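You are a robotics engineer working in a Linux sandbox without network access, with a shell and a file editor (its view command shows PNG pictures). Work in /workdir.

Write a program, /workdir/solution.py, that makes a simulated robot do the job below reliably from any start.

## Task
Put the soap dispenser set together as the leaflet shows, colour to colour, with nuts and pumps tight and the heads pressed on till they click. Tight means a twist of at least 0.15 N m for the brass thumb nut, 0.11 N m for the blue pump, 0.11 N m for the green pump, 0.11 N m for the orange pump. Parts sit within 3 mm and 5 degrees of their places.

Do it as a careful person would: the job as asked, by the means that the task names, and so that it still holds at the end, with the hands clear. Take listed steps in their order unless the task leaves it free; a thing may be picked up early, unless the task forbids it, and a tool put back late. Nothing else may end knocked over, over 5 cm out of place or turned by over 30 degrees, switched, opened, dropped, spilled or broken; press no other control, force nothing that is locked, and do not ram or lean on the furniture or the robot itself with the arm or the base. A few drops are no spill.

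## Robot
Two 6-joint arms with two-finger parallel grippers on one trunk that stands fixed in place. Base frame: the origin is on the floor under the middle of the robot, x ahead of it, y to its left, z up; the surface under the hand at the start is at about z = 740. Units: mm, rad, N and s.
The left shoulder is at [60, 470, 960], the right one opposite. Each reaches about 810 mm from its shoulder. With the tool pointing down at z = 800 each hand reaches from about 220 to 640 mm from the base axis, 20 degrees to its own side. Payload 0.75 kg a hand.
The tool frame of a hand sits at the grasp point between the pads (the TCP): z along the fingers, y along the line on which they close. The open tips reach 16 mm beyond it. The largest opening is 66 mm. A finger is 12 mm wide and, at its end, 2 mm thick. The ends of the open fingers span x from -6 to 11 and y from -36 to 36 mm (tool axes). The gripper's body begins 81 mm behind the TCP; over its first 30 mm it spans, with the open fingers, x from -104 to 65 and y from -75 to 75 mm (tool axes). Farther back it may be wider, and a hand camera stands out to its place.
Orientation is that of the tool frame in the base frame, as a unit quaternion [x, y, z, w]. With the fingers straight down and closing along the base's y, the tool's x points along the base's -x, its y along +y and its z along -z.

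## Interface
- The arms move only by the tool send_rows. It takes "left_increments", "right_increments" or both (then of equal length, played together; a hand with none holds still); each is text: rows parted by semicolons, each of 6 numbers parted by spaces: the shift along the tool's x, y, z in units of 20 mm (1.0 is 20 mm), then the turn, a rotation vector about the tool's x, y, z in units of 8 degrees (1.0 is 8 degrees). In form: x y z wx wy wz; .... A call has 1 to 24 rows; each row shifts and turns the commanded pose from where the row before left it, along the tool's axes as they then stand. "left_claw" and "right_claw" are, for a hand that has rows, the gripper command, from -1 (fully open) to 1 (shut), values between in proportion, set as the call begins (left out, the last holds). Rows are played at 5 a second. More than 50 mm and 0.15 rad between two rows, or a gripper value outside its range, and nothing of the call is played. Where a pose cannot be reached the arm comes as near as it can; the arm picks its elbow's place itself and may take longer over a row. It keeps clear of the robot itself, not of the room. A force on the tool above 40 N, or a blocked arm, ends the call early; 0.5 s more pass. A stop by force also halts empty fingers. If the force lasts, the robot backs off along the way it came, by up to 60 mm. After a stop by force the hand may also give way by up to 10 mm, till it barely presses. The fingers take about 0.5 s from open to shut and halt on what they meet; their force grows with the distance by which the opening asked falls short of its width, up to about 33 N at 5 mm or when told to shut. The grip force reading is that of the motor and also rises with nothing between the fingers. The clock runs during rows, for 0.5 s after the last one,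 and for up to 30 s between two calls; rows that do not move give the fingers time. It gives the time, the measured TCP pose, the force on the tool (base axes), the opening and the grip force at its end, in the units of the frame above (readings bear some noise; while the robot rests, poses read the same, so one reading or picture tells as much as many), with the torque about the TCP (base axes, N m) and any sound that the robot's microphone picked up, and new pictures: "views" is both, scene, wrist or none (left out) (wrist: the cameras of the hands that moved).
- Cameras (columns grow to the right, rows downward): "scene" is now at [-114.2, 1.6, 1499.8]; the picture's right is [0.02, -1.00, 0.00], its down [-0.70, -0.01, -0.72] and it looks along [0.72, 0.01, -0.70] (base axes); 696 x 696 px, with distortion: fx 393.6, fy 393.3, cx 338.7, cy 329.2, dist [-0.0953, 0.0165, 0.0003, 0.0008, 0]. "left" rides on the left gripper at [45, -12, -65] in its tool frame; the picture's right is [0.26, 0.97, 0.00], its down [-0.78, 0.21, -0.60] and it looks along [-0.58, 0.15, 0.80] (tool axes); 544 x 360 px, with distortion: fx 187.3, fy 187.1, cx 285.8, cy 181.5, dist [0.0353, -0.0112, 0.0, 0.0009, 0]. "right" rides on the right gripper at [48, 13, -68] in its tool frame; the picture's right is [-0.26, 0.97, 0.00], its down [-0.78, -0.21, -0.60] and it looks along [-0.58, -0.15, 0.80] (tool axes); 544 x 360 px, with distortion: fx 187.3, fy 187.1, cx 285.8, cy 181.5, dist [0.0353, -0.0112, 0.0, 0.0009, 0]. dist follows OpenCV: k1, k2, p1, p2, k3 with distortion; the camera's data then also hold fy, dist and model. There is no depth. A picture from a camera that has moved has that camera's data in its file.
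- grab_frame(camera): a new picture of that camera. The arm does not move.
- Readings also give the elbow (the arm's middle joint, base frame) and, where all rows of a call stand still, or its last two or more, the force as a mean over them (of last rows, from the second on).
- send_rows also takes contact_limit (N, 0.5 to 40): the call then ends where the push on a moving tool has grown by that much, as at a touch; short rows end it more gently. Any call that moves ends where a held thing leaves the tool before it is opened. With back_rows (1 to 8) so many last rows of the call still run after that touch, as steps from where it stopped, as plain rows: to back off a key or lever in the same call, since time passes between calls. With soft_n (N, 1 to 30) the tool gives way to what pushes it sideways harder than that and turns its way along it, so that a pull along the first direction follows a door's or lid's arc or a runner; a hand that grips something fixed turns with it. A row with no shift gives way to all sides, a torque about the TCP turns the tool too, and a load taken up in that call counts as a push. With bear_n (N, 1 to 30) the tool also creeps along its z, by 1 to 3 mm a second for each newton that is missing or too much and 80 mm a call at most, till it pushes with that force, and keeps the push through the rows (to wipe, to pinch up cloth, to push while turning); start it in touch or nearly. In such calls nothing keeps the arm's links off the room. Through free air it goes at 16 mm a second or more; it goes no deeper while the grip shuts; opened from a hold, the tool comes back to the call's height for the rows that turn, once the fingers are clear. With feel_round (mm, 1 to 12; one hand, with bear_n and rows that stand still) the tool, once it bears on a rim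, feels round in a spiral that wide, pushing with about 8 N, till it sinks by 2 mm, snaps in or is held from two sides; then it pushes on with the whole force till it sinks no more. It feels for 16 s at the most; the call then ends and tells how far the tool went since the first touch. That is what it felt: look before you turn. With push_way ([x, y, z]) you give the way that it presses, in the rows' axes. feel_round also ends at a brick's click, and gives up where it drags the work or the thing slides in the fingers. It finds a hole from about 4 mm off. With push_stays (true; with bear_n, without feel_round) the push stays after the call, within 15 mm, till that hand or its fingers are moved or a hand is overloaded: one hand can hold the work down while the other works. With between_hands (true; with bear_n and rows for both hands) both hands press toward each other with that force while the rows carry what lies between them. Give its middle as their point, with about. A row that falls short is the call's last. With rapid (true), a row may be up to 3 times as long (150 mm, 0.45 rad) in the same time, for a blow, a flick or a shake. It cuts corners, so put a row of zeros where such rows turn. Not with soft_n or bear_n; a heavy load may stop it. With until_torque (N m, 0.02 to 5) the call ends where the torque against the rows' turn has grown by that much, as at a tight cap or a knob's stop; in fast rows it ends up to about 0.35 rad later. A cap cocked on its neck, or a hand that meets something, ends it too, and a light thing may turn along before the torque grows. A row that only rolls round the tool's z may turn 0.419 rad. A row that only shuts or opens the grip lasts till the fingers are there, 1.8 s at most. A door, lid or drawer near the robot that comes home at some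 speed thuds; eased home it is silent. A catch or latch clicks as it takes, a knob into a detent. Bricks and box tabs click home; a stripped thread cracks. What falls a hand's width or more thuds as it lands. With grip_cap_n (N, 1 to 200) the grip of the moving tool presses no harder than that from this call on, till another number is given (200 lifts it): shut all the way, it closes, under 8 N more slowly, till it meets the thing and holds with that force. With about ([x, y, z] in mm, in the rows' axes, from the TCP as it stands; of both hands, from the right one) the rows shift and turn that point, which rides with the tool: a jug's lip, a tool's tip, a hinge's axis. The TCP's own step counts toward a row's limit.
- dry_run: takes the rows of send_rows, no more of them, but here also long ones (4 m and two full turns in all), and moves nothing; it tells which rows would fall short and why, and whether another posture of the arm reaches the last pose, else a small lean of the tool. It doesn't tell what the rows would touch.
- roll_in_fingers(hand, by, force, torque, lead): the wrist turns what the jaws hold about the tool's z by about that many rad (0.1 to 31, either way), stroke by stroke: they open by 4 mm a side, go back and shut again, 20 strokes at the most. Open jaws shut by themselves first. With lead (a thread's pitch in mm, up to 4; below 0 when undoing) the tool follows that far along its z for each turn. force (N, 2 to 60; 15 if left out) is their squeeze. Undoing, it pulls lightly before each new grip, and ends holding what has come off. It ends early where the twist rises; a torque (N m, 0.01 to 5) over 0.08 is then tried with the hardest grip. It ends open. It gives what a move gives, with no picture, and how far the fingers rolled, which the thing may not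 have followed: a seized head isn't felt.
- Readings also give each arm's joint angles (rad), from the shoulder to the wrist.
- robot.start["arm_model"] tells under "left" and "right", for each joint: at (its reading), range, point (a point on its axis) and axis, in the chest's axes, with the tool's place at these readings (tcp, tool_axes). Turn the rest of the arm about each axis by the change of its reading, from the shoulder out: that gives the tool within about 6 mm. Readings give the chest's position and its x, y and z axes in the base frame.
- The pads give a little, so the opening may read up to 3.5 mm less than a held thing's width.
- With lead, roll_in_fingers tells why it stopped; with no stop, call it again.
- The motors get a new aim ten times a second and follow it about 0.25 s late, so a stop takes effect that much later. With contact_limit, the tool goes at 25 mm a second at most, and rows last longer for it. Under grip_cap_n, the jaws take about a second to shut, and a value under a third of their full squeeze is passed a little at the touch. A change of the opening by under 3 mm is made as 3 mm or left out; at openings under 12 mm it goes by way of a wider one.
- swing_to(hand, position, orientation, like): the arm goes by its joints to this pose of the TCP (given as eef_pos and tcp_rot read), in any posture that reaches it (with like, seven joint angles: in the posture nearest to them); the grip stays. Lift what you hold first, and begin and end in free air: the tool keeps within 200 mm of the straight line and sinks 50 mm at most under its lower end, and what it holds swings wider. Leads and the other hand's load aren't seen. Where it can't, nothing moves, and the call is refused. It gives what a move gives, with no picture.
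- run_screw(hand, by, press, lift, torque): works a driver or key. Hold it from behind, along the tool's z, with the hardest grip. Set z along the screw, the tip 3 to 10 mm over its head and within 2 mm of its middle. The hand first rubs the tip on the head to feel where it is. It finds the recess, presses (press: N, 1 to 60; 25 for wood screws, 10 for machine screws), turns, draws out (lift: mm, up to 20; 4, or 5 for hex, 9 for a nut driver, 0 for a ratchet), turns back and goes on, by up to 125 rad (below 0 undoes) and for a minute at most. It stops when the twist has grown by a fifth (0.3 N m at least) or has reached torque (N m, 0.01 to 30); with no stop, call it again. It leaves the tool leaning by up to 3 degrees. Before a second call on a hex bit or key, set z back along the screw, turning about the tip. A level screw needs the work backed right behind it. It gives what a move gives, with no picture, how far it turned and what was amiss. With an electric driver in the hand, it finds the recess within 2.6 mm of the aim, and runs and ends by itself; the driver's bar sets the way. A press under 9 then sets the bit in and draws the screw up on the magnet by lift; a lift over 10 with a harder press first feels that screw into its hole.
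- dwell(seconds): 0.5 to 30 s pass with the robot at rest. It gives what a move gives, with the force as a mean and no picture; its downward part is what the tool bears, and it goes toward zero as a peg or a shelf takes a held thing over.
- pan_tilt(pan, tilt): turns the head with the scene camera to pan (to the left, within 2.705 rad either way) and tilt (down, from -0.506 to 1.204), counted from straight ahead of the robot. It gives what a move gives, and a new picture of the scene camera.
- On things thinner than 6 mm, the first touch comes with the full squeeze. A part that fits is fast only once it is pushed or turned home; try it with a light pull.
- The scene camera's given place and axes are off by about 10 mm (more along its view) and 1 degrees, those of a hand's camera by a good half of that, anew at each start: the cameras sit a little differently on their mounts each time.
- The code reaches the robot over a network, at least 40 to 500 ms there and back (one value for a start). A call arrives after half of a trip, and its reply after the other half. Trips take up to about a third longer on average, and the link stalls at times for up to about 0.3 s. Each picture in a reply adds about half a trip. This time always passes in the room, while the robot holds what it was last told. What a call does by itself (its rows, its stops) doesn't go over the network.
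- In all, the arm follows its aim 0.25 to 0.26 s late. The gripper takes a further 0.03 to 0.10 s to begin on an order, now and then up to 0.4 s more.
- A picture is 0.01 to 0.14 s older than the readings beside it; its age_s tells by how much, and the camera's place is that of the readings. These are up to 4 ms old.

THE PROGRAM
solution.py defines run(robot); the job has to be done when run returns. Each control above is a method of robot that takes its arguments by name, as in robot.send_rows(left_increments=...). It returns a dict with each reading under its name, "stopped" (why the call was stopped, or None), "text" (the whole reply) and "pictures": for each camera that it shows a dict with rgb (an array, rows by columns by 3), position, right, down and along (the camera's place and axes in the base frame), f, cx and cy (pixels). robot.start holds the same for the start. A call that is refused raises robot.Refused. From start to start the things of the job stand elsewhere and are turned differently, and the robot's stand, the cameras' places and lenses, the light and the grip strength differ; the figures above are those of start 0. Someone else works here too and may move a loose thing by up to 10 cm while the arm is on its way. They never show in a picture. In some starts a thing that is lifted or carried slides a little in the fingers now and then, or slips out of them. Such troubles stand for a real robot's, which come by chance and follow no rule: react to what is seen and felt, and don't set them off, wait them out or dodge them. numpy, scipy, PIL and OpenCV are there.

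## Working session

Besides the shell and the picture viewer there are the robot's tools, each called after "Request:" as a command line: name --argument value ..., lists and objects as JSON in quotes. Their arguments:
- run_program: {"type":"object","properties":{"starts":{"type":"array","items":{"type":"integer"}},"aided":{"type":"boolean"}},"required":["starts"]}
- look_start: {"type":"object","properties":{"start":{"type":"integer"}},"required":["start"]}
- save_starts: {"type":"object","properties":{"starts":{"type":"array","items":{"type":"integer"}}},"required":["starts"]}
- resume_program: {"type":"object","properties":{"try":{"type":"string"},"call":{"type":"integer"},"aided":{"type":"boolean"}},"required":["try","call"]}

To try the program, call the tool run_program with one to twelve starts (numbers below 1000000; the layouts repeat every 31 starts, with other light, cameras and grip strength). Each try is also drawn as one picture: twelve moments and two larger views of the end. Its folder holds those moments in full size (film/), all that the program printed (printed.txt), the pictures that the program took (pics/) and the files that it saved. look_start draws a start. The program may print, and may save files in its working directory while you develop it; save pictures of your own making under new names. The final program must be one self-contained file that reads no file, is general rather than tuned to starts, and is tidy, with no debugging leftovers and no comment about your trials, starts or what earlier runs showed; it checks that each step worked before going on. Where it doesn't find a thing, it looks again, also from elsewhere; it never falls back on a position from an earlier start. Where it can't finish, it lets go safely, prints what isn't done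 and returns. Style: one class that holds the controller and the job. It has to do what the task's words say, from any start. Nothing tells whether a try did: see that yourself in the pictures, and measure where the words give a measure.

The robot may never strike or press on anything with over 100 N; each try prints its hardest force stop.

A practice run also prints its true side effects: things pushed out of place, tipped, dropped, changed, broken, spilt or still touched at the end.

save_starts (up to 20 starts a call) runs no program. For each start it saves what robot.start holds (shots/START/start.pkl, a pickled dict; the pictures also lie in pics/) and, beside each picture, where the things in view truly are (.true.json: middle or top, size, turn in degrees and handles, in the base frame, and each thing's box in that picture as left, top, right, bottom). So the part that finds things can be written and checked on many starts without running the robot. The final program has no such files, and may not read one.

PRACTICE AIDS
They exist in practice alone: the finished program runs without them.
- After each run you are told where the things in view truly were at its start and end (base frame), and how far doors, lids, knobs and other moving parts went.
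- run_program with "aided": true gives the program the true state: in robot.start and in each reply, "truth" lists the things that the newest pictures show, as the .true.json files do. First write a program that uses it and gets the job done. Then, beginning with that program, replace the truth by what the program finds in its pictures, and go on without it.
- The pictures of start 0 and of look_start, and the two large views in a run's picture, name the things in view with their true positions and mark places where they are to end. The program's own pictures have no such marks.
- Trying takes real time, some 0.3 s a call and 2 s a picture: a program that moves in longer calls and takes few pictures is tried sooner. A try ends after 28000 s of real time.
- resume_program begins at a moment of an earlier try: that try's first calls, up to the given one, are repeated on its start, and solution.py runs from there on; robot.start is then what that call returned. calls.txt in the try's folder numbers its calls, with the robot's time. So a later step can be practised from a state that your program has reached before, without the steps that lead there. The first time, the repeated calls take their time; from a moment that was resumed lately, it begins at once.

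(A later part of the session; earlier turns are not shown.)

```bash
cd /workdir && cat src/b_shapes.py
```

```text
# ------------------------------------------------------ the set and the hand

TABLE = 740.0
COLOURS = ("blue", "green", "orange")
WELLS = {"blue": 85.0, "green": 0.0, "orange": -85.0}
POSTS = (143.0, -143.0)
WELL_FLOOR, POST_TOP, STUD_TOP = 10.0, 107.0, 125.5
NECK_TOP = WELL_FLOOR + 120


def shape(kind, colour, pieces, holes=(), blank=None):
    corners = np.vstack([piece.corners for piece in pieces])
    coloured = [piece for piece in pieces if piece.colour == colour]
    middle = np.average([piece.centre for piece in coloured], 0, [piece.half.prod() for piece in coloured])
    return Record(kind=kind, colour=colour, pieces=pieces, holes=holes, blank=blank, corners=corners,
                  low=corners.min(0), high=corners.max(0), coloured=coloured, middle=middle)


def bottle_shape(colour):
    return shape("bottle", colour, [
        lathe([(0, 23, 33.7), (5, 23.3, 34.6), (56, 23.3, 34.6), (64, 22.6, 32), (72, 21.2, 28.4)], colour, sides=32),
        lathe([(72, 21.2, 28.4), (79, 19.1, 24.3), (86, 16.4, 19.3)], colour, sides=32),
        lathe([(86, 16.4, 19.3), (96, 11.2, 11.2)], colour, sides=32),
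        lathe([(96, 11), (120, 11)], colour)], blank=box((-25, 25), (-22, 22), (12, 52), None))


def pump_shape(colour):
    return shape("pump", colour, [
        lathe([(0, 15), (18, 15)], colour), lathe([(18, 7.5), (26, 7.5)], colour, sides=16),
        lathe([(26, 4), (38, 4)], "white", sides=16), lathe([(-30, 2), (-18.6, 6), (0, 6)], "white", sides=16),
        lathe([(-98, 2), (-30, 2)], "white", sides=12)])


def head_shape(colour):
    spout = [(x, side * half, z) for x, half in ((8, 7.3), (35.5, 3)) for side in (1, -1) for z in (15, 21.5)]
    return shape("head", colour, [lathe([(13, 13), (21.3, 13), (23, 11.2)], colour),
                                  lathe([(0, 8), (13, 8)], colour, sides=16), convex(spout, colour)])


BOTTLES = {colour: bottle_shape(colour) for colour in COLOURS}
PUMPS = {colour: pump_shape(colour) for colour in COLOURS}
HEADS = {colour: head_shape(colour) for colour in COLOURS}
NUT = shape("nut", "brass", [lathe([(6, 12), (17, 12)], "brass"), lathe([(0, 7.6), (6, 7.6)], "brass", sides=16)],
            [(0, 0, 17, 2.9), (0, 0, 0, 2.9)])
STAND = shape("stand", "dark", [box((-42.5, 42.5), (-160, 160), (0, 30), "dark")]
              + [lathe([(30, 6.5), (POST_TOP, 6.5)], "metal", (0, y), 16) for y in POSTS]
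              + [lathe([(POST_TOP, 3), (STUD_TOP, 3)], "metal", (0, y), 12) for y in POSTS])
BAR = shape("bar", "metal", [box((-21, 21), (-158, 158), (0, 6), "metal")],
            [(0, y, 6, 13) for y in WELLS.values()] + [(0, y, 6, 3.5) for y in POSTS])
BARRED_STAND = shape("stand", "dark", STAND.pieces + [box((-21, 21), (-158, 158), (POST_TOP, POST_TOP + 6), "metal")])
REST = shape("rest", "wood", [box((-30, 30), (y - 6, y + 6), (0, 16), "wood") for y in (110, -110)]
             + [box((-6, 6), (-104, 104), (0, 4), "wood")])
PEG_BOARD = shape("peg board", "wood", [box((-30, 30), (-100, 100), (0, 12), "wood")]
                  + [lathe([(12, 7), (24, 3)], None, (0, y), 8) for y in (-65, 0, 65)])
HOLDER = shape("holder", "metal", [box((-20, 20), (-105, 105), (105, 108), "metal"),
                                   box((-40, 40), (-105, 105), (0, 4), "metal")]
               + [box((-20, 20), (y - 2, y + 2), (4, 105), "metal") for y in (103, -103)],
               [(0, y, 108, 7) for y in (-70, 0, 70)])
LEAFLET = shape("leaflet", "white", [convex([(x + dx, y, z) for x, z in ((0, 0), (134, 265)) for dx in (0, 2)
                                             for y in (-210, 210)], "white")])

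SHAPES = {"stand": STAND, "neck bar": BAR, "peg board": PEG_BOARD, "pump holder": HOLDER,
          **{f"{colour} bottle": BOTTLES[colour] for colour in COLOURS}, "left nut": NUT, "right nut": NUT,
          **{f"{colour} pump": PUMPS[colour] for colour in COLOURS},
          **{f"{colour} head": HEADS[colour] for colour in COLOURS}}
SEATS = {"neck bar": (0, POST_TOP), "left nut": (POSTS[0], 119.5), "right nut": (POSTS[1], 119.5),
         **{f"{colour} {kind}": (WELLS[colour], z) for colour in COLOURS
            for kind, z in (("bottle", WELL_FLOOR), ("pump", 120.0), ("head", 147.5))}}
RESTING = {"bar": [pose()],
           "bottle": [pose(), pose(rot_y(np.pi / 2), (0, 0, 23.3))],
           "nut": [pose(), pose(rot_x(np.pi), (0, 0, 17)), pose(rot_y(np.pi / 2), (0, 0, 12))],
           "pump": [pose(rot_y(1.54), (0, 0, 14.8)), pose(rot_y(1.33), (0, 0, 14.6))],
           "head": [pose(), pose(rot_x(np.pi), (0, 0, 23)), pose(rot_y(0.5), (0, 0, 3.9))]
           + [pose(rot_y(0.29) @ rot_x(side * np.pi / 2), (0, 0, 13)) for side in (1, -1)]}

PAD = np.array([3.0, 0.0, 10.0])
OPEN = 66.0
MOUNTS = {"left": to_pose([47.8, -12.2, -67.4, -0.544, -0.419, 1.263]),
          "right": to_pose([47.8, 12.7, -68.7, -0.448, -0.583, 1.760])}


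def finger_ends(gap):
    """The tapering ends of the fingers, as the hand's camera sees them."""
    corners = [(x, y, z) for z, xs, ys in ((16.85, (-2.2, 7.6), (0.2, 1.45)), (-30, (-17.1, 17.9), (3.8, 20.6)))
               for x in xs for y in ys]
    return shape("fingers", "dark", [convex([(x, side * (gap / 2 + y), z) for x, y, z in corners], "dark")
                                     for side in (1, -1)])


def finger_roots(gap):
    return [box(x, (side * (gap / 2 + 1), side * (gap / 2 + 30)), z, None) for side in (1, -1)
            for x, z in (((10, 37), (-60, -33)), ((-30, 23), (-60, -29)))]


def filled(x, y, z, radius):
    """Balls (x, y, z, radius) that fill a box."""
    axes = [np.linspace(low + radius, high - radius, max(2, int(np.ceil((high - low) / (1.4 * radius)))))
            if high - low > 2 * radius else [(low + high) / 2] for low, high in (x, y, z)]
    return [(a, b, c, 1.15 * radius) for a in axes[0] for b in axes[1] for c in axes[2]]


@lru_cache(maxsize=None)
def hand_balls(gap):
    """The gripper as balls in the tool frame."""
    balls = (filled((-38, 32), (-78, 78), (-101, -72), 14.5) + filled((44, 68), (-26, 26), (-94, -68), 12)
             + filled((-118, -40), (-26, 26), (-141, -90), 18) + filled((-42, 42), (-36, 36), (-150, -100), 24)
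             + [(0, 0, -175, 36), (0, 0, -205, 36)])
    finger = filled((-28, 32), (4, 32), (-72, -34), 14)
    for z in (15.2, 12, 8.5, 4.5, 0, -5, -11, -18, -26):
        share = (16.5 - z) / 46.5
        radius = max(1.4, 0.8 + 8.5 * share)
        low, high = -2.4 - 15 * share + radius, 7.8 + 11 * share - radius
        finger += [(x, 3.6 * share + radius, z, radius) for x in np.linspace(low, high, 3)]
    return np.array(balls + [(x, side * (gap / 2 + y), z, r) for side in (1, -1) for x, y, z, r in finger])


def part_balls(model):
    """A part as balls in its own frame."""
    balls = []
    for piece in model.pieces:
        radius = max(piece.half.min(), 3.0)
        apart = max(radius, piece.half.max() / 11)
        spans = [np.linspace(-1, 1, int(np.ceil(2 * (half - radius) / apart)) + 1) * (half - radius)
                 if half > radius + 0.5 else [0.0] for half in piece.half]
        grid = np.array([(x, y, z) for x in spans[0] for y in spans[1] for z in spans[2]])
        if piece.round and len(spans[0]) > 1:
            size = np.abs(grid[:, :2]).max(0)
            grid[:, :2] /= np.maximum(np.linalg.norm(grid[:, :2] / size, axis=1), 1)[:, None]
        balls += [(*(piece.centre + point), radius) for point in grid]
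    return np.array(balls)
```

```bash
cd /workdir && cat src/d_plan.py
```

```text
# ----------------------------------------------------------------- planning

ROBOT_FRONT, ROBOT_DECK = 165.0, 850.0
PARKED = np.array([-0.2, -0.25, 1.6, 0.0, 1.4, 0.0])
STANDOFF, SLACK = 45.0, 12.0
DETOUR, ONWARD_UNKNOWN = 3.0, 25.0
SYMMETRY = {"bottle": 180, "bar": 180, "nut": 10, "pump": 10, "head": 360, "holder": 180, "stand": 180}
LIFT = {"bottle": 45.0, "bar": 45.0, "nut": 30.0, "pump": 115.0, "head": 30.0}
SWEEP = np.array([1.1, 1.0, 0.8, 0.6, 0.7, 0.3])


def clearance(balls, poses, things, floor=TABLE, ample=30.0):
    """For each pose, how far balls that ride on it stay from the table, the robot's deck and the things."""
    points = balls[:, :3] @ poses[:, :3, :3].transpose(0, 2, 1) + poses[:, None, :3, 3]
    radii = balls[:, 3]
    deck = np.maximum(points[..., 0] - ROBOT_FRONT, points[..., 2] - ROBOT_DECK) + 10
    free = np.minimum((np.minimum(points[..., 2] - floor, deck) - radii).min(1), ample)
    low, high = points.min(1) - radii.max() - ample, points.max(1) + radii.max() + ample
    for thing in things:
        corners = apply(thing.T, thing.shape.corners)
        near = np.flatnonzero((low < corners.max(0)).all(1) & (high > corners.min(0)).all(1) & (free > -4))
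        local = apply(inverse(thing.T), points[near])
        outside = np.maximum(thing.shape.low - local, local - thing.shape.high).max(2)
        row, ball = np.nonzero(outside - radii < free[near, None])
        if len(row):
            gaps = np.min([distance_to(piece, local[row, ball]) for piece in thing.shape.pieces], 0)
            np.minimum.at(free, near[row], gaps - radii[ball])
    return free


def grasp(spot, azimuth, tilt, roll, depth=0.0, side=0.0):
    """The tool's pose in a part's frame, from angles in degrees; the pads meet at the spot."""
    axes = rot_z(np.radians(azimuth)) @ rot_x(np.radians(side)) @ tool_axes(0, *np.radians([tilt, roll]))
    return pose(axes, np.array(spot, float) - axes @ (PAD - [0, 0, depth]))


def carried(shape, grip):
    """The balls of a held part in the tool frame."""
    balls = part_balls(shape)
    return np.c_[apply(grip, balls[:, :3]), balls[:, 3]]


def awkwardness(q):
    """A cost of postures near full stretch, a straight wrist or a joint's end; infinite where out of reach."""
    margin = np.minimum(q - JOINT_LOW, JOINT_HIGH - q)[..., 3:].min(-1)
    cost = (8 * np.maximum(1.0 - q[..., 2], 0) + 8 * np.maximum(0.35 - np.abs(q[..., 4]), 0)
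            + 15 * np.maximum(0.2 - margin, 0) + 0.1 * np.abs(q[..., 3]) + 0.05 * np.abs(q[..., 5]))
    return np.nan_to_num(cost, nan=np.inf)


def rate(hand, poses, balls, things, floor=TABLE, least=1.5, near=None):
    """The best posture for each tool pose, and a cost that is infinite where it is out of reach or not free."""
    options = postures(hand, poses)
    costs = awkwardness(options)
    if near is not None:
        costs += 0.3 * np.nan_to_num(np.abs(options - near)[..., 3:].sum(-1))
    row, flip = np.arange(len(poses)), costs.argmin(1)
    cost = costs[row, flip]
    able = np.flatnonzero(np.isfinite(cost))
    for some in np.split(able, np.arange(500, len(able), 500)) if len(able) and things is not None else ():
        room = clearance(balls, poses[some], things, floor)
        cost[some] += np.where(room < least, np.inf, 15 / np.maximum(room + 1, 1))
    return options[row, flip], cost


def raised(hand, q, rise):
    """A posture like q with the tool higher up, and nearer to the shoulder if it has to be."""
    T = forward(hand, q)
    inward = unit((SHOULDER[hand] - T[:3, 3]) * [1, 1, 0])
    for share in (0, 0.3, 0.7):
        path = joint_path(hand, straight(T, shifted(T, rise * (UP + share * inward)), 25), q)
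        if path and path[-1][2] > min(q[2], 0.6):
            return path[-1]
    return np.maximum(q - [0, rise / 450, 0, 0, 0, 0], JOINT_LOW)


def route(hand, start, goal, balls, things, floor=TABLE):
    """Postures to swing through from one to another, no higher than need be; None if there is no free way."""
    def room(stops):
        steps = [np.linspace(a, b, int(np.abs((b - a) * SWEEP).max() / 0.04) + 2) for a, b in zip(stops, stops[1:])]
        return clearance(balls, np.array([forward(hand, q) for q in np.vstack(steps)]), things, floor).min()

    needs = [min(room([q, q]) - 2, 20) for q in (start, goal)]
    if room([start, goal]) >= min(needs) and (min(needs) >= 16 or np.abs(goal - start).max() < 0.3):
        return [goal]
    ends = [[], []]
    for rise in (30, 60, 100, 150, 210, 280):
        for side, q in enumerate((start, goal)):
            high = raised(hand, q, rise)
            if room([q, high]) >= needs[side]:
                ends[side].append(high)
        for way in ([*ends[0][-1:], goal], [*ends[1][-1:], goal], [*ends[0][-1:], *ends[1][-1:], goal]):
            high = ([start] * (len(way) < 3) + way)[:2 + (len(way) < 3)]
            if len(way) > 1 and room([start] + way) >= min(needs) and room(high) >= 16:
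                return way
    return None


def way_out(hand, q, balls, things, ways):
    """Of ways, each a list of shifts from the tool's pose at q, the one with most room; None if none is free."""
    T = forward(hand, q)
    least = min(clearance(balls, T[None], things)[0] - 1.0, 1.0)
    best, most = None, -np.inf
    for rank, shifts in enumerate(ways):
        stops = [T] + [shifted(T, shift) for shift in shifts]
        poses = [step for a, b in zip(stops, stops[1:]) for step in straight(a, b, 7)]
        path = joint_path(hand, poses, q)
        room = clearance(balls, np.array(poses), things)
        if path and room.min() >= least and room[-1] > 6:
            worth = np.minimum(room, 6).mean() + np.minimum(room, 1).min() + 0.3 * min(room[-1], 18) - 0.1 * rank
            if worth > most:
                best, most = Record(stops=stops[1:], q=path[-1]), worth
    return best


def ways_back(T):
    """Ways for an empty hand to come to a grasp or to leave it."""
    back = -STANDOFF * T[:3, 2]
    return [[back, back + 25 * UP], [back], [back, 2 * back], [back, back + 60 * UP], [back, 3 * back],
            [back, back + 110 * UP], [back / 2, back / 2 + 60 * UP]]


def ways_up(T):
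    """Ways to take a part from where it lies."""
    level = [np.array([np.cos(a), np.sin(a), 0]) for a in np.arange(0, 6.2, np.pi / 4)]
    return ([[50 * UP], [130 * UP], [15 * UP, 15 * UP - 70 * T[:3, 2]], [4 * UP, 4 * UP - 110 * T[:3, 2]]]
            + [[6 * UP, 6 * UP + far * way, 50 * UP + far * way] for far in (25, 70) for way in level])


def aimed_at(target, distance, azimuths, tilts, rolls):
    """Tool poses that point at a target, from angles in degrees."""
    axes = [tool_axes(*np.radians([a, t, r])) for a in azimuths for t in tilts for r in rolls]
    return np.array([pose(R, target - distance * R[:, 2]) for R in axes])


def grasp_rows(kind):
    """The grasps of a kind of thing. Those that can't fit a part serve to fetch it out of a tight place."""
    def family(spot, width, cost, tilts, azimuths=(0,), skews=(0,), sides=(0,), depths=(0,), fits=-1, wider=0):
        return [Record(pose=grasp(spot, azimuth, tilt, roll + skew, depth, side), width=width, fits=tilt <= fits,
                       opening=width + SLACK + wider + abs(skew) // 4,
                       cost=cost + abs(skew) / 12 + abs(side) / 8 - depth / 3)
                for azimuth in azimuths for tilt in tilts for roll in (0, 180)
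                for skew in skews for side in sides for depth in depths]

    def either_way(*azimuths):
        return sorted({(sign * azimuth + half) % 360 for azimuth in azimuths for sign in (1, -1) for half in (0, 180)})

    if kind == "holder":
        return [row for y in (103, -103) for z in (45, 60) for row in family((-8, y, z), 4, 0, range(35, 86, 5), wider=6)]
    if kind == "stand":
        return family((0, POSTS[0], 80), 13, 0, range(40, 81, 10), range(0, 360, 15), wider=6)
    if kind == "bottle":
        return family((0, 0, 109), 22, 0, range(0, 121, 10), range(0, 180, 10), fits=90)
    if kind == "bar":
        return [row for y in (0, -15, 15) for tilt in range(0, 46, 3)
                for row in family((0, y, 3), 42, abs(y) / 5 + tilt / 40, [tilt], [90], fits=90)]
    if kind == "nut":
        return (family((0, 0, 12), 24, 0, range(0, 181, 5), fits=90)
                + family((0, 0, 12), 24, 1, range(20, 56, 5), skews=(-36, -24, -12, 12, 24, 36), depths=(-3,)))
    if kind == "pump":
        across = range(35, 146, 10)
        return (family((0, 0, 9), 30, 0, range(30, 151, 6), fits=90) + family((0, 0, -10), 12, 1.5, across)
                + family((0, 0, 9), 30, 1.5, across, skews=(-28, -14, 14, 28)) + family((0, 0, 35), 8, 5, across)
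                + [row for z in (-38, -60, -86) for row in family((0, 0, z), 4, 2 - z / 25, across, skews=range(-40, 41, 20))])
    cap, spout, steep = (0, 0, 17), (25, 0, 18.2), [*range(0, 56, 10), *range(130, 181, 10)]
    return ([row for skew in (0, 10, 20)
             for row in family(cap, 26, skew / 20, range(0, 181, 10), either_way(skew), depths=(0, -3.5), fits=90)]
            + family(cap, 26, 1, steep, either_way(0, 15, 30), sides=(-24, -12, 12, 24), depths=(-1.5,), wider=2)
            + family(cap, 26, 3, steep, either_way(33, 46), depths=(0, -3.5), wider=12)
            + family((11.2, 0, 18), 48, 5, steep, either_way(90, 75), depths=(-2,))
            + family(spout, 10, 4, steep, either_way(0, 15, 30), depths=(-3,), wider=2)
            + family((0, 0, 5), 16, 0, range(110, 181, 10), either_way(60, 75, 90))
            + family((23, 0, 18.2), 6, -9, [0], range(-30, 211, 15), sides=[90], fits=90))


def table_of(kind, rows):
    """Grasps as arrays, each in all the turns that leave the thing the same."""
    spins = np.array([pose(rot_z(np.radians(turn))) for turn in range(0, 360, SYMMETRY[kind])])
    poses, widths, openings, costs, fits = (np.array([vars(row)[key] for row in rows])
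                                            for key in ("pose", "width", "opening", "cost", "fits"))
    sight = np.degrees(np.arccos(np.clip(-poses[:, 2, :3] @ unit(PAD - [48, 0, -68]), -1, 1)))
    fitting = np.where(fits, 0.05 * np.maximum(30 - sight, 0) + 0.1 * np.maximum(sight - 75, 0), np.inf)
    return Record(poses=spins[None] @ poses[:, None], widths=widths, openings=openings, costs=costs, fitting=fitting)


@lru_cache(maxsize=None)
def grasp_table(kind):
    """The grasps of a kind of thing that the open hand can take up."""
    aloft = Record(shape=next(shape for shape in SHAPES.values() if shape.kind == kind), T=pose(None, (2000, 0, 2000)))

    def room(row, gap, *backs):
        poses = np.array([aloft.T @ row.pose @ pose(None, -back * UP) for back in backs])
        return clearance(hand_balls(gap), poses, [aloft]).min()

    return table_of(kind, [row for row in grasp_rows(kind) if room(row, row.opening, 0, 10, 25) > 1.5
                           and (row.opening > row.width + SLACK or room(row, row.width, 0) > 1.5 * row.fits - 2.5)])


def hold_costs(hand, table, T, things, lift=12.0, extra=0.0, near=None):
    """Cost and posture of each grasp of a thing at a pose, with room to draw back and lift. Without things, by reach."""
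    tools = T @ table.poses
    cost, q = np.full(tools.shape[:2], np.inf), np.zeros(tools.shape[:2] + (6,))
    corners = np.array([(x, y, z, 1) for x, side, z in ((-110, 18, -98), (62, 20, -74), (0, 70, -80)) for y in (side, -side)])
    able = ((tools[..., 2, :] @ corners.T).min(-1) > TABLE + 8) & np.isfinite(table.costs + extra)[:, None]
    for opening in np.unique(table.openings[able.any(1)]):
        some = able & (table.openings == opening)[:, None]
        q[some], cost[some] = rate(hand, tools[some], hand_balls(opening), things, near=near)
        for away in () if things is None else (tools @ pose(None, -25 * UP), pose(None, lift * UP) @ tools):
            some &= np.isfinite(cost)
            if some.any():
                cost[some] = 0.75 * cost[some] + 0.25 * rate(hand, away[some], hand_balls(opening), things, least=0.5)[1]
    row, spin = np.arange(len(cost)), cost.argmin(1)
    return cost[row, spin] + extra, q[row, spin]


def pick_cost(shape, T, things):
    table = grasp_table(shape.kind)
    return min(hold_costs(hand, table, T, things, extra=table.costs)[0].min() for hand in HANDS)


def fitting_costs(shape, goals, things):
    """For each hand and grasp, the cost of fitting a part at the best of its goals, given as (cost, pose)."""
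    table = grasp_table(shape.kind)
    return {hand: table.costs + np.min([cost + hold_costs(hand, table, T, things, LIFT[shape.kind], table.fitting)[0]
                                        for cost, T in goals], 0) for hand in HANDS}


def free_places(shape, T, things, area):
    """Poses in which a part that is at T could be laid down among the things, each with a cost."""
    spots = level_grid(*WORKSPACE, TABLE, 35).reshape(-1, 3)
    spots = spots[(spots[:, :2] @ area[:, :2].T + area[:, 2]).max(1) < 0]
    rests = RESTING[shape.kind][:1]
    if shape.kind in ("nut", "head") and lean(T) > 45:
        rests = rests + RESTING[shape.kind][-2 if shape.kind == "head" else -1:]
    places = []
    for rest in rests:
        span = SYMMETRY[shape.kind] if rest[2, 2] > 0.99 else 360
        poses = np.array([pose(rot_z(turn), spot) @ rest for spot in spots for turn in np.radians(np.arange(0, span, 45))])
        room = clearance(part_balls(shape), poses, things, floor=0, ample=60)
        best = np.argsort(-room + 0.06 * np.abs(poses[:, 1, 3]))[:400]
        places += [((60 - room[k]) / 30, poses[k]) for k in best if room[k] > 14]
    return places


def stopovers(shape, places, holds, fittings, things):
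    """Of places to lay a part down, some that one of the holds can reach, with the cost of fitting it from there."""
    table = grasp_table(shape.kind)

    def onward(place, among):
        return min(ONWARD_UNKNOWN, *(hold_costs(hand, table, place, among, extra=fittings[hand])[0].min() for hand in HANDS))

    rough = []
    for cost, place in places:
        there = min(hold_costs(hand, grasps, place, None, extra=extra)[0].min() for hand, grasps, extra in holds)
        if np.isfinite(there):
            rough.append((cost + there + onward(place, None), cost, place))
    rough.sort(key=lambda entry: entry[0])
    return [(cost + onward(place, things), place) for _, cost, place in rough[:12] + rough[12:120:6]]


def moves_of(hand, table, costs, q, **details):
    return [Record(cost=costs[k], hand=hand, q=q[k], width=table.widths[k], opening=table.openings[k], **details)
            for k in np.flatnonzero(np.isfinite(costs))]


def plan_moves(shape, T, goals, things, later, area):
    """Ways to take a part toward its goals. With later things given, it is only to be set aside for that time."""
    table = grasp_table(shape.kind)
    picks = {hand: hold_costs(hand, table, T, things) for hand in HANDS}
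    fittings = fitting_costs(shape, goals, later or things)
    moves = [move for hand, (costs, q) in picks.items() if not later
             for move in moves_of(hand, table, costs + fittings[hand], q, direct=True)]
    holds = []
    for hand, (costs, _) in picks.items():
        costs = costs + table.costs
        if np.isfinite(costs).any():
            holds.append((hand, table, np.where(costs < np.sort(costs)[:120][-1] + 1e-6, costs, np.inf)))
    if holds and shape is not BAR and not any(move.cost < DETOUR + 3 for move in moves):
        stops = stopovers(shape, free_places(shape, T, things + (later or []), area), holds, fittings, later or things)
        for hand, _, extra in holds if stops else ():
            costs = np.min([cost + hold_costs(hand, table, place, things, 40, extra)[0] for cost, place in stops], 0)
            moves += moves_of(hand, table, DETOUR + costs, picks[hand][1], direct=False)
    return moves


def first_free(moves, thing, things, lifted=True):
    """The best of the moves whose grasp can be got at and, if it is to be lifted, left again with the thing."""
    for move in sorted(moves, key=lambda move: move.cost)[:150]:
        tool = forward(move.hand, move.q)
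        move.grasp = inverse(thing.T) @ tool
        move.entry = way_out(move.hand, move.q, hand_balls(move.opening), things + [thing], ways_back(tool))
        laden = np.vstack([hand_balls(move.width), carried(thing.shape, inverse(move.grasp))])
        if move.entry and (not lifted or way_out(move.hand, move.q, laden, things, ways_up(tool))):
            return move
    return None


def sweep_room(fixture, goal, thing):
    """How much nearer than is safe a fixture that is dragged to a goal comes to a thing; below zero they touch."""
    poses = np.array([fixture.T] + straight(fixture.T, goal, 12))
    seen = np.array([fixture.T @ inverse(T) @ thing.T for T in poses])
    room = clearance(part_balls(thing.shape), seen + pose(None, (1000, 0, 0)) - np.eye(4),
                     [Record(shape=fixture.shape, T=shifted(fixture.T, (1000, 0, 0)))], floor=0)
    return room.min() - min(room[0] - 1, 4)


def drag_moves(fixture, goal, things):
    """Grasps with which an arm can drag a fixture to a goal."""
    table = grasp_table(fixture.shape.kind)
    moves = []
    for hand in HANDS:
        costs, q = hold_costs(hand, table, fixture.T, things)
        for move in sorted(moves_of(hand, table, costs, q), key=lambda move: move.cost)[:25]:
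            hold = inverse(fixture.T) @ forward(hand, move.q)
            poses = [T @ hold for T in straight(fixture.T, goal, 12)]
            path = joint_path(hand, poses, move.q)
            room = clearance(hand_balls(move.opening), np.array(poses), things).min()
            if path and room > 4:
                move.cost += awkwardness(np.array(path)).max() + 15 / room
                moves.append(move)
    return moves
```

```bash
cd /workdir && cat src/c_vision.py src/c_wsearch.py
```

```text
# ----------------------------------------------------------------- pictures

CHROMA = {"blue": (-0.75, -0.25, 1.0), "green": (-0.7, 1.0, -0.3), "orange": (1.0, -0.6, -0.4),
          "brass": (0.4, 0.6, -1.0), "wood": (1.0, 0.0, -1.0), "white": (0.33, 0.33, 0.33),
          "metal": (0.33, 0.33, 0.33), "dark": (-0.33, -0.33, -0.33)}
HUES = {"blue": (200, 240, 0.45), "green": (105, 165, 0.33), "orange": (8, 29, 0.62),
        "brass": (36, 56, 0.55), "wood": (22, 42, 0.25)}
WORKSPACE = ((480, 30), (290, 660))


def new_view(picture, T, near=True):
    """A picture with its lens and pose; colours are scaled so that the table is grey 128."""
    rgb = picture["rgb"].astype(np.float32)
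    pixels = rgb[::3, ::3].reshape(-1, 3)
    light = pixels.mean(1)
    pixels = pixels[light > 0.7 * np.percentile(light, 85)]
    return Record(rgb=rgb * (128 / np.median(pixels, 0)), T=T, lens=np.array(picture["dist"], float),
                  K=np.array([[picture["f"], 0, picture["cx"]], [0, picture["fy"], picture["cy"]], [0, 0, 1]]),
                  hidden=np.zeros(rgb.shape[:2], np.uint8), layers={}, near=near)


def camera_pose(view, offset, mount):
    return forward(view.hand, view.joints + offset) @ mount


def layer(view, colour):
    """A picture that is high inside things of a colour."""
    if colour not in view.layers:
        view.layers[colour] = view.rgb @ np.array(CHROMA[colour], np.float32)
    return view.layers[colour]


def colour_mask(view, colour):
    if ("mask", colour) not in view.layers:
        if "hsv" not in view.layers:
            view.layers["hsv"] = cv2.cvtColor(cv2.GaussianBlur(view.rgb, (0, 0), 0.6), cv2.COLOR_RGB2HSV)
        hue, saturation, value = cv2.split(view.layers["hsv"])
        low, high, vivid = HUES[colour]
        view.layers["mask", colour] = ((hue > low) & (hue < high) & (saturation > vivid)
                                       & (saturation * value > 20)).astype(np.uint8)
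    return view.layers["mask", colour]


def project(view, points, T=None):
    """Pixels of points that are given in the frame T (the base frame if left out)."""
    seen = apply(inverse(view.T) if T is None else inverse(view.T) @ T, points)
    return to_pixels(view, seen)


def to_pixels(view, seen):
    depth = np.maximum(seen[..., 2], 1e-2)
    x, y = seen[..., 0] / depth, seen[..., 1] / depth
    k1, k2, p1, p2 = view.lens[:4]
    r = np.minimum(x * x + y * y, 3.6)
    gain = 1 + k1 * r + k2 * r * r + p1 * 2 * np.clip(y, -2, 2) + p2 * 2 * np.clip(x, -2, 2)
    return np.stack([view.K[0, 0] * (x * gain + p2 * r) + view.K[0, 2],
                     view.K[1, 1] * (y * gain + p1 * r) + view.K[1, 2]], -1).clip(-9000, 9000)


def on_level(view, pixel, height):
    """Where the ray through a pixel meets a level plane; None if it looks above it."""
    x, y = cv2.undistortPoints(np.array([[pixel]], float), view.K, view.lens)[0, 0]
    ray = view.T[:3, :3] @ [x, y, 1]
    scale = (height - view.T[2, 3]) / ray[2]
    return view.T[:3, 3] + scale * ray if scale > 0 else None


def sample(image, pixels, order=1):
    return map_coordinates(image, [pixels[..., 1], pixels[..., 0]], order=order, mode="nearest")


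def in_sight(view, pixels, border=3):
    height, width = view.hidden.shape
    return ((pixels > border).all(-1) & (pixels < [width - 1 - border, height - 1 - border]).all(-1)
            & (sample(view.hidden, pixels, 0) == 0))


def paint(image, view, pieces, T, value=1, origin=(0, 0)):
    """Fills the outlines of pieces into an image whose corner lies at a pixel of the view."""
    relative = inverse(view.T) @ T
    for piece in pieces:
        points = piece.corners
        if piece.radius > 25:
            points = np.vstack([points, along_edges(piece.start, piece.end, 4.0)[0]])
        seen = apply(relative, points)
        seen = seen[seen[:, 2] > 3]
        if len(seen) > 2:
            outline = cv2.convexHull(((to_pixels(view, seen) - origin) * 16).astype(np.int32))
            cv2.fillConvexPoly(image, outline, value, shift=4)
    return image


def unobstructed(view, points, blockers, margin=1.0):
    """Which points of the base frame the camera sees past these things."""
    free = np.ones(len(points), bool)
    for thing in blockers:
        back = inverse(thing.T)
        eye, local = apply(back, view.T[:3, 3]), apply(back, points)
        for piece in thing.shape.pieces:
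            free &= ~pierces(piece, eye, local, 0.995, margin)
    return free


def outline(view, shape, T, blockers=(), spacing=2.5):
    """The visible outline of a shape: points in its frame, their outward normals in the picture, colours."""
    eye = apply(inverse(T), view.T[:3, 3])
    found = []
    for piece in shape.pieces:
        rim = (piece.near[:, :3] @ eye + piece.near[:, 3] > 0) != (piece.far[:, :3] @ eye + piece.far[:, 3] > 0)
        if piece.colour is None or not rim.any():
            continue
        step = spacing * max(np.linalg.norm(piece.centre - eye), 60) / view.K[0, 0]
        points, edge = along_edges(piece.start[rim], piece.end[rim], step)
        across = unit(np.cross((piece.end - piece.start)[rim][edge], points - eye))
        across *= np.sign((across * (points - piece.centre)).sum(1))[:, None]
        keep = distance_to(shape.blank, points) > 0 if shape.blank else np.ones(len(points), bool)
        for other in shape.pieces:
            if other is not piece:
                alike = other.colour == piece.colour
                keep &= ~pierces(other, eye, points, *((9.0, -0.05) if alike else (0.998, 0.3)))
        found.append((points[keep], (piece.end - piece.start)[rim][edge][keep], across[keep],
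                      np.full(keep.sum(), piece.colour, object)))
    for x, y, z, radius in shape.holes:
        if unit(eye - (x, y, z))[2] * (1 if z else -1) < 0.2:
            continue
        across = ring(1, 1, 0, sides=int(8 + 1.5 * radius))
        found.append(((x, y, z) + radius * across, np.cross(UP, across), across, np.full(len(across), "metal", object)))
    points, tangents, across, colours = (np.concatenate(part) for part in zip(*found))
    pixels = project(view, points, T)
    normals = unit((project(view, points + 0.2 * unit(tangents), T) - pixels) @ [[0, 1], [-1, 0]])
    normals *= np.sign((normals * (project(view, points + 0.2 * across, T) - pixels)).sum(1))[:, None]
    keep = in_sight(view, pixels) & (apply(inverse(view.T) @ T, points)[:, 2] > 10)
    keep[keep] = unobstructed(view, apply(T, points[keep]), blockers)
    return points[keep], pixels[keep], normals[keep], colours[keep]


def match_edges(view, shape, T, reach, blockers=()):
    """Pairs the outline with the nearest fitting edges of the picture, up to reach pixels away."""
    points, pixels, normals, colours = outline(view, shape, T, blockers)
    steps = np.arange(-reach - 1.5, reach + 1.6, 0.5)
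    lines = pixels[:, None] + steps[:, None] * normals[:, None]
    sideways = (normals @ [[0, 1], [-1, 0]])[:, None]
    fall = np.zeros((len(points), len(steps) - 4))
    for colour in set(colours):
        mine = colours == colour
        profile = sum(sample(layer(view, colour), lines[mine] + k * sideways[mine]) for k in (-0.8, 0, 0.8)) / 3
        drop = profile[:, :-4] - profile[:, 4:]
        if colour == "dark":
            drop *= profile[:, :-4] > -75
        fall[mine] = np.abs(drop) if colour == "metal" else drop
    steps = steps[2:-2]
    peak = (fall[:, 1:-1] >= fall[:, :-2]) & (fall[:, 1:-1] > fall[:, 2:])
    best = 1 + np.argmax(peak * fall[:, 1:-1] * (1 - 0.6 * (steps[1:-1] / (reach + 0.5)) ** 2), 1)
    row = np.arange(len(best))
    before, top, after = fall[row, best - 1], fall[row, best], fall[row, best + 1]
    offset = steps[best] + 0.25 * np.clip((before - after) / (before - 2 * top + after - 1e-9), -1, 1)
    edges = pixels + offset[:, None] * normals
    weight = np.clip((top - 5) / 15, 0, 1) * peak[row, best - 1] * in_sight(view, edges)
    return Record(view=view, points=points, normals=normals, edges=edges, weight=weight,
                  offset=offset, colours=colours)


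def edge_gaps(match, relative):
    """Weighted pixel gaps between matched edges and the outline at a pose in the camera's frame."""
    pixels = to_pixels(match.view, apply(relative, match.points))
    return match.weight * ((pixels - match.edges) * match.normals).sum(1)


def robust_fit(gaps, guess, mean, spread, tolerance, rounds=3):
    """Gauss-Newton on pixel gaps with a prior; outliers count less. Gives values and their spread."""
    x = np.array(guess, float)
    for _ in range(rounds):
        r = gaps(x)
        J = np.stack([(gaps(x + 1e-3 * step) - r) / 1e-3 for step in np.diag(spread)], 1)
        w = 1.5 / (1 + (r / tolerance) ** 2) ** 2 / max(tolerance, 0.8) ** 2
        normal = J.T @ (J * w[:, None]) + np.eye(len(x))
        x -= spread * np.linalg.solve(normal, J.T @ (w * r) + (x - mean) / spread)
    return x, spread * np.sqrt(np.diag(np.linalg.inv(normal)))


def fit_shape(views, shape, place, spread, reaches=(6, 4, 3, 2), blockers=()):
    """Fits the pose place(x) of a shape to pictures; x is near zero, within about its spread."""
    spread = np.array(spread, float)
    x = zero = np.zeros(len(spread))
    for reach in reaches:
        matches = [match_edges(view, shape, place(x), reach, blockers) for view in views]
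        backs = [inverse(view.T) for view in views]

        def gaps(values):
            T = place(values)
            return np.concatenate([edge_gaps(m, back @ T) for m, back in zip(matches, backs)])

        x, doubt = robust_fit(gaps, x, zero, spread, 0.35 * reach + 0.3)
    hits = np.concatenate([m.weight * (np.abs(m.offset) < 1.2) for m in matches])
    return Record(T=place(x), x=x, doubt=doubt, support=hits.sum(), share=hits.sum() / (len(hits) + 10))


def match_fingers(views, mount):
    """The open fingers' edges in a blend of views, in which all that lies behind them is blurred away."""
    blend = Record(**vars(views[0]))
    blend.rgb = np.sort([view.rgb for view in views], 0)[2 * len(views) // 3]
    blend.hidden, blend.layers, blend.T = np.zeros_like(blend.hidden), {}, mount
    paint(blend.hidden, blend, [box((-17, 18), (side * 34, side * 58), (-32, -15), None) for side in (1, -1)], np.eye(4))
    fit = fit_shape([blend], finger_ends(OPEN), lambda x: pose(None, x), (5, 5, 5), (24, 12, 6, 3, 2))
    return match_edges(blend, finger_ends(OPEN), fit.T, 2)


def level_grid(centre, reach, height, cell):
    """Points of a level plane around a centre, as rows along x and columns along y."""
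    xs, ys = (middle + np.arange(-half, half + 1, cell) for middle, half in zip(centre, reach))
    return np.stack(np.broadcast_arrays(xs[:, None], ys, height), -1)


def from_above(view, image, grid):
    """An image of a view as it lies on a level grid, and how well the camera sees each point."""
    seen = apply(inverse(view.T), grid)
    pixels = to_pixels(view, seen).astype(np.float32)
    free = cv2.remap(1 - view.hidden, pixels, None, cv2.INTER_NEAREST) * (seen[..., 2] > 20)
    sharpness = np.clip(2.5 - np.linalg.norm(seen, axis=-1) / view.K[0, 0] / 2.0, 0, 1) if view.near else 1.0
    return cv2.remap(image, pixels, None, cv2.INTER_LINEAR), cv2.erode(free, None) * np.float32(sharpness)


def peaks(score, count, apart):
    """Rows and columns of the highest places of a map."""
    score = score.copy()
    for _ in range(count):
        row, column = np.unravel_index(score.argmax(), score.shape)
        yield row, column
        score[max(row - apart, 0):row + apart + 1, max(column - apart, 0):column + apart + 1] = -np.inf


def plate_guesses(views, shape, height, centre, reach, count=4, cell=4.0):
    """Likely poses of a long flat thing, from the edges that the views show at the levels of its plates."""
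    plates = [piece for piece in shape.pieces if piece.half[0] > 15 and piece.half[1] > 50]
    maps = []
    for plate in plates:
        grid = level_grid(centre, np.add(reach, 170), height + plate.centre[2] + plate.half[2], cell)
        total, seen = 0, 0.7
        for view in views:
            image, weight = from_above(view, cv2.GaussianBlur(layer(view, "white"), (0, 0), 0.8), grid)
            slope = (cv2.Sobel(image, -1, 0, 1) + 1j * cv2.Sobel(image, -1, 1, 0)) / 8
            total, seen = total + weight * slope ** 2 / (np.abs(slope) ** 2 + 9), seen + weight
        maps.append(total / seen)
    headings = np.radians(np.arange(-90, 90, 2.5))
    u, v = np.mgrid[-168:169:cell, -168:169:cell]
    scores = np.zeros((len(headings),) + grid.shape[:2], np.float32)
    for score, angle in zip(scores, headings):
        x, y = np.abs(u * np.cos(angle) + v * np.sin(angle)), np.abs(v * np.cos(angle) - u * np.sin(angle))
        for plate, edges in zip(plates, maps):
            sides = np.exp(-((x - plate.half[0]) / cell) ** 2) * (y < plate.half[1])
            ends = np.exp(-((y - plate.half[1]) / cell) ** 2) * (x < plate.half[0])
            score += cv2.filter2D((edges * np.exp(-2j * angle)).real.astype(np.float32), -1,
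                                  (sides - 2 * ends).astype(np.float32), borderType=cv2.BORDER_CONSTANT)
    best = np.where((np.abs(grid[..., :2] - centre) <= reach).all(-1), scores.max(0), -1e6)
    return [pose(rot_z(headings[scores[:, i, j].argmax()]), (*grid[i, j, :2], height))
            for i, j in peaks(best, count, 3)]


def best_views(views, point, count):
    """The nearest views that show a point."""
    showing = [view for view in views if apply(inverse(view.T), point)[2] > 10
               and in_sight(view, project(view, point[None]), 8)[0]]
    return sorted(showing, key=lambda view: np.linalg.norm(view.T[:3, 3] - point))[:count]


def fit_level(views, shape, T, spread=(8, 8, 0.3, 0.06), **options):
    """Fits the place and heading of a thing that stands level."""
    return fit_shape(views, shape, lambda x: nudged(T, np.r_[x[:3], 0, 0, x[3]]), spread, **options)


def find_plate(views, shape, height, centre, reach, blockers=()):
    fits = []
    for T in plate_guesses(views, shape, height, centre, reach):
        chosen = best_views(views, apply(T, shape.pieces[0].centre), 6) or views[:1]
        fits.append(fit_level(chosen, shape, T, blockers=blockers))
    return max(fits, key=lambda fit: fit.share)


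def find_leaflet(views, stand):
    """The leaflet leans behind the stand; where it isn't seen, that space is kept clear all the same."""
    usual = stand @ pose(None, (170, 0, 0))
    views = sorted(views, key=lambda view: -len(outline(view, LEAFLET, usual)[0]))[:8:2]
    reaches = (12, 7, 4, 2) if views[0].near else (6, 4, 2)
    best = max((fit_level(views, LEAFLET, stand @ pose(None, (x, y, 0)), (20, 20, 0.3, 0.1), reaches=reaches)
                for x in range(115, 270, 25) for y in range(-140, 141, 28)), key=lambda fit: fit.share)
    return best.T if best.share > 0.4 else usual


def ground(things, point):
    """The height of the table, or of a low plate on it, under a point."""
    tops = [TABLE]
    for thing in things:
        local = apply(inverse(thing.T), point)
        tops += [thing.T[2, 3] + piece.centre[2] + piece.half[2] for piece in thing.shape.pieces
                 if piece.half[:2].min() > 15 and piece.centre[2] < 20 and thing.shape.kind not in RESTING
                 and (np.abs(local - piece.centre)[:2] < piece.half[:2]).all() and piece.half[2] < 20]
    return max(tops)


def unexplained(view, colour, things):
    """The pixels of a colour that no known thing accounts for, and the pixels that can't tell."""
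    known, screened = np.zeros_like(view.hidden), np.zeros_like(view.hidden)
    for thing in things:
        if thing.shape.colour == colour or thing.shape is STAND:
            paint(known, view, thing.shape.coloured, thing.T)
        elif thing.shape.high[2] > 100 and thing.shape is not LEAFLET:
            paint(screened, view, [piece for piece in thing.shape.pieces if piece.centre[2] > 20], thing.T)
    known = cv2.dilate(known, np.ones((5, 5), np.uint8)) | view.hidden
    mask = colour_mask(view, colour) & (1 - known)
    return mask, known | (screened & (1 - mask))


def colour_spots(views, masks, height, centre, reach, count):
    """Places on a level plane that show a colour in most of the views."""
    grid = level_grid(centre, reach, height, 3.0)
    total, seen = 0, 0.6
    for view, (mask, known) in zip(views, masks):
        image, weight = from_above(view, np.dstack([mask, 1 - known]).astype(np.float32), grid)
        total, seen = total + weight * image[..., 0], seen + weight * image[..., 1]
    score = cv2.GaussianBlur(total / seen, (0, 0), 2.0)
    return [grid[i, j] for i, j in peaks(score, count, 8) if score[i, j] > max(0.06, 0.2 * score.max())]


def overlap(view, mask, known, shape, T):
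    """How well a pose's coloured outline covers the pixels near it, and the shift that would centre it on them."""
    middle = apply(T, shape.middle)
    scale = view.K[0, 0] / apply(inverse(view.T), middle)[2]
    pixel, half = project(view, middle), int(scale * (shape.coloured[0].radius + 22)) + 3
    corner = np.maximum(pixel.astype(int) - half, 0)
    window = np.s_[corner[1]:int(pixel[1]) + half, corner[0]:int(pixel[0]) + half]
    seen, free = mask[window], 1 - known[window]
    drawn = paint(np.zeros_like(seen), view, shape.coloured, T, origin=corner)
    if not seen.any() or not (drawn & free).any():
        return 0.0, np.zeros(3)
    shift = np.mean(np.nonzero(seen), 1) - np.mean(np.nonzero(drawn & free), 1)
    shift = np.clip(shift, -7 * scale, 7 * scale)
    drawn = np.roll(drawn, shift.round().astype(int), (0, 1)) & free
    moved = on_level(view, pixel + shift[::-1], middle[2])
    return (drawn & seen).sum() / (drawn | seen).sum(), np.zeros(3) if moved is None else moved - middle


def tube_contrast(views, poses):
    """For each pose of a pump, how much brighter the views are along its tube than beside it."""
    line = np.array([(0, y, z) for y in (0, 6, -6) for z in range(-95, -20, 5)])
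    points = np.array([apply(T, line) for T in poses])
    ridges = []
    for view in views:
        pixels = project(view, points)
        tube, left, right = np.split(sample(layer(view, "white"), pixels), 3, 1)
        ridges.append(np.clip((tube - np.maximum(left, right)) / 20, 0, 1) * in_sight(view, pixels[:, :tube.shape[1]]))
    return np.mean(ridges, (0, 2))


def fit_part(views, shape, T, spread=None, **options):
    """Fits the whole pose of a part, turning it about its middle; without a spread it rests on something."""
    spread = spread or ((4, 4, 3, 0.06, 0.06, 0.2) if shape.kind == "pump" else (4, 4, 0.8, 0.008, 0.008, 0.2))
    middle = pose(None, shape.middle)
    return fit_shape(views, shape, lambda x: nudged(T @ middle, x) @ inverse(middle), spread, **options)


def part_guesses(views, masks, shape, rest, spot, floor):
    """The headings that best explain the colour at a spot, for a part that rests in a given way."""
    upright = abs(rest[2, 2]) > 0.99
    span = {"nut": 1, "bottle": 180}.get(shape.kind, 360) if upright else 360
    poses = [pose(rot_z(turn)) @ rest for turn in np.radians(np.arange(0, span, 4 if shape.kind == "pump" else 20))]
    poses = [shifted(T, np.r_[(spot - apply(T, shape.middle))[:2], floor]) for T in poses]
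    bonus = tube_contrast(views, poses) if shape.kind == "pump" else np.zeros(len(poses))
    guesses = []
    for k in np.argsort(-bonus)[:18]:
        covers, shifts = zip(*(overlap(view, *mask, shape, poses[k]) for view, mask in zip(views, masks)))
        guesses.append((np.mean(covers) + bonus[k], shifted(poses[k], np.average(shifts, 0, np.add(covers, 0.01)))))
    guesses.sort(key=lambda guess: -guess[0])
    rivals = [guess for guess in guesses if np.linalg.norm(to_vector(inverse(guess[1]) @ guesses[0][1])[3:]) > 0.5]
    return [T for score, T in guesses[:1] + rivals[:1] if score > max(0.15, guesses[0][0] - 0.1)]


def views_of_spot(views, masks, spot, things, count=5):
    """The nearest views that show colour at a spot, with their masks; those with a clear sight come first."""
    around = spot + ring(4, 4, 0, sides=6)
    ranks = {}
    for k, view in enumerate(views):
        pixels = project(view, around)
        if (spot - view.T[:3, 3]) @ view.T[:3, 2] > 10 and (in_sight(view, pixels) * sample(masks[k][0], pixels, 0)).any():
            wide = spot + ring(18, 18, 0, sides=6)
            clear = (in_sight(view, project(view, wide)) & unobstructed(view, wide, things)).mean()
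            ranks[k] = np.linalg.norm(view.T[:3, 3] - spot) * (2 - clear)
    chosen = [k for k in sorted(ranks, key=ranks.get)[:count] if ranks[k] < 2.5 * min(ranks.values())]
    return [views[k] for k in chosen], [masks[k] for k in chosen]


def find_part(views, shape, things, centre, reach):
    """The best fit of a part that is none of the known things, scored from 0 to 1; None if no colour shows."""
    masks = [unexplained(view, shape.colour, things) for view in views]
    heights = (TABLE + 70, TABLE + 25) if shape.kind == "bottle" else (TABLE + 15,)
    fits = []
    for spot in [spot for height in heights for spot in colour_spots(views, masks, height, centre, reach, 4)]:
        near, near_masks = views_of_spot(views, masks, spot, things)
        for way, rest in enumerate(RESTING[shape.kind] if near else ()):
            for T in part_guesses(near, near_masks, shape, rest, spot, ground(things, spot)):
                fit = fit_part(near, shape, T, reaches=(5, 3, 2), blockers=things)
                if shape.kind == "bottle" and fit.share > 0.25:
                    fit = max(fit, fit_part(near, shape, fit.T, reaches=(14, 10, 7, 5, 3, 2), blockers=things),
                              key=lambda fit: fit.share)
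                fit.cover = np.mean([overlap(view, *mask, shape, fit.T)[0] for view, mask in zip(near, near_masks)])
                fit.score = fit.share * np.sqrt(fit.cover) * (0.85 if way else 1.0)
                fits.append(fit)
    find_part.fits = sorted(fits, key=lambda fit: -fit.score)
    return max(fits, key=lambda fit: fit.score, default=None)
```

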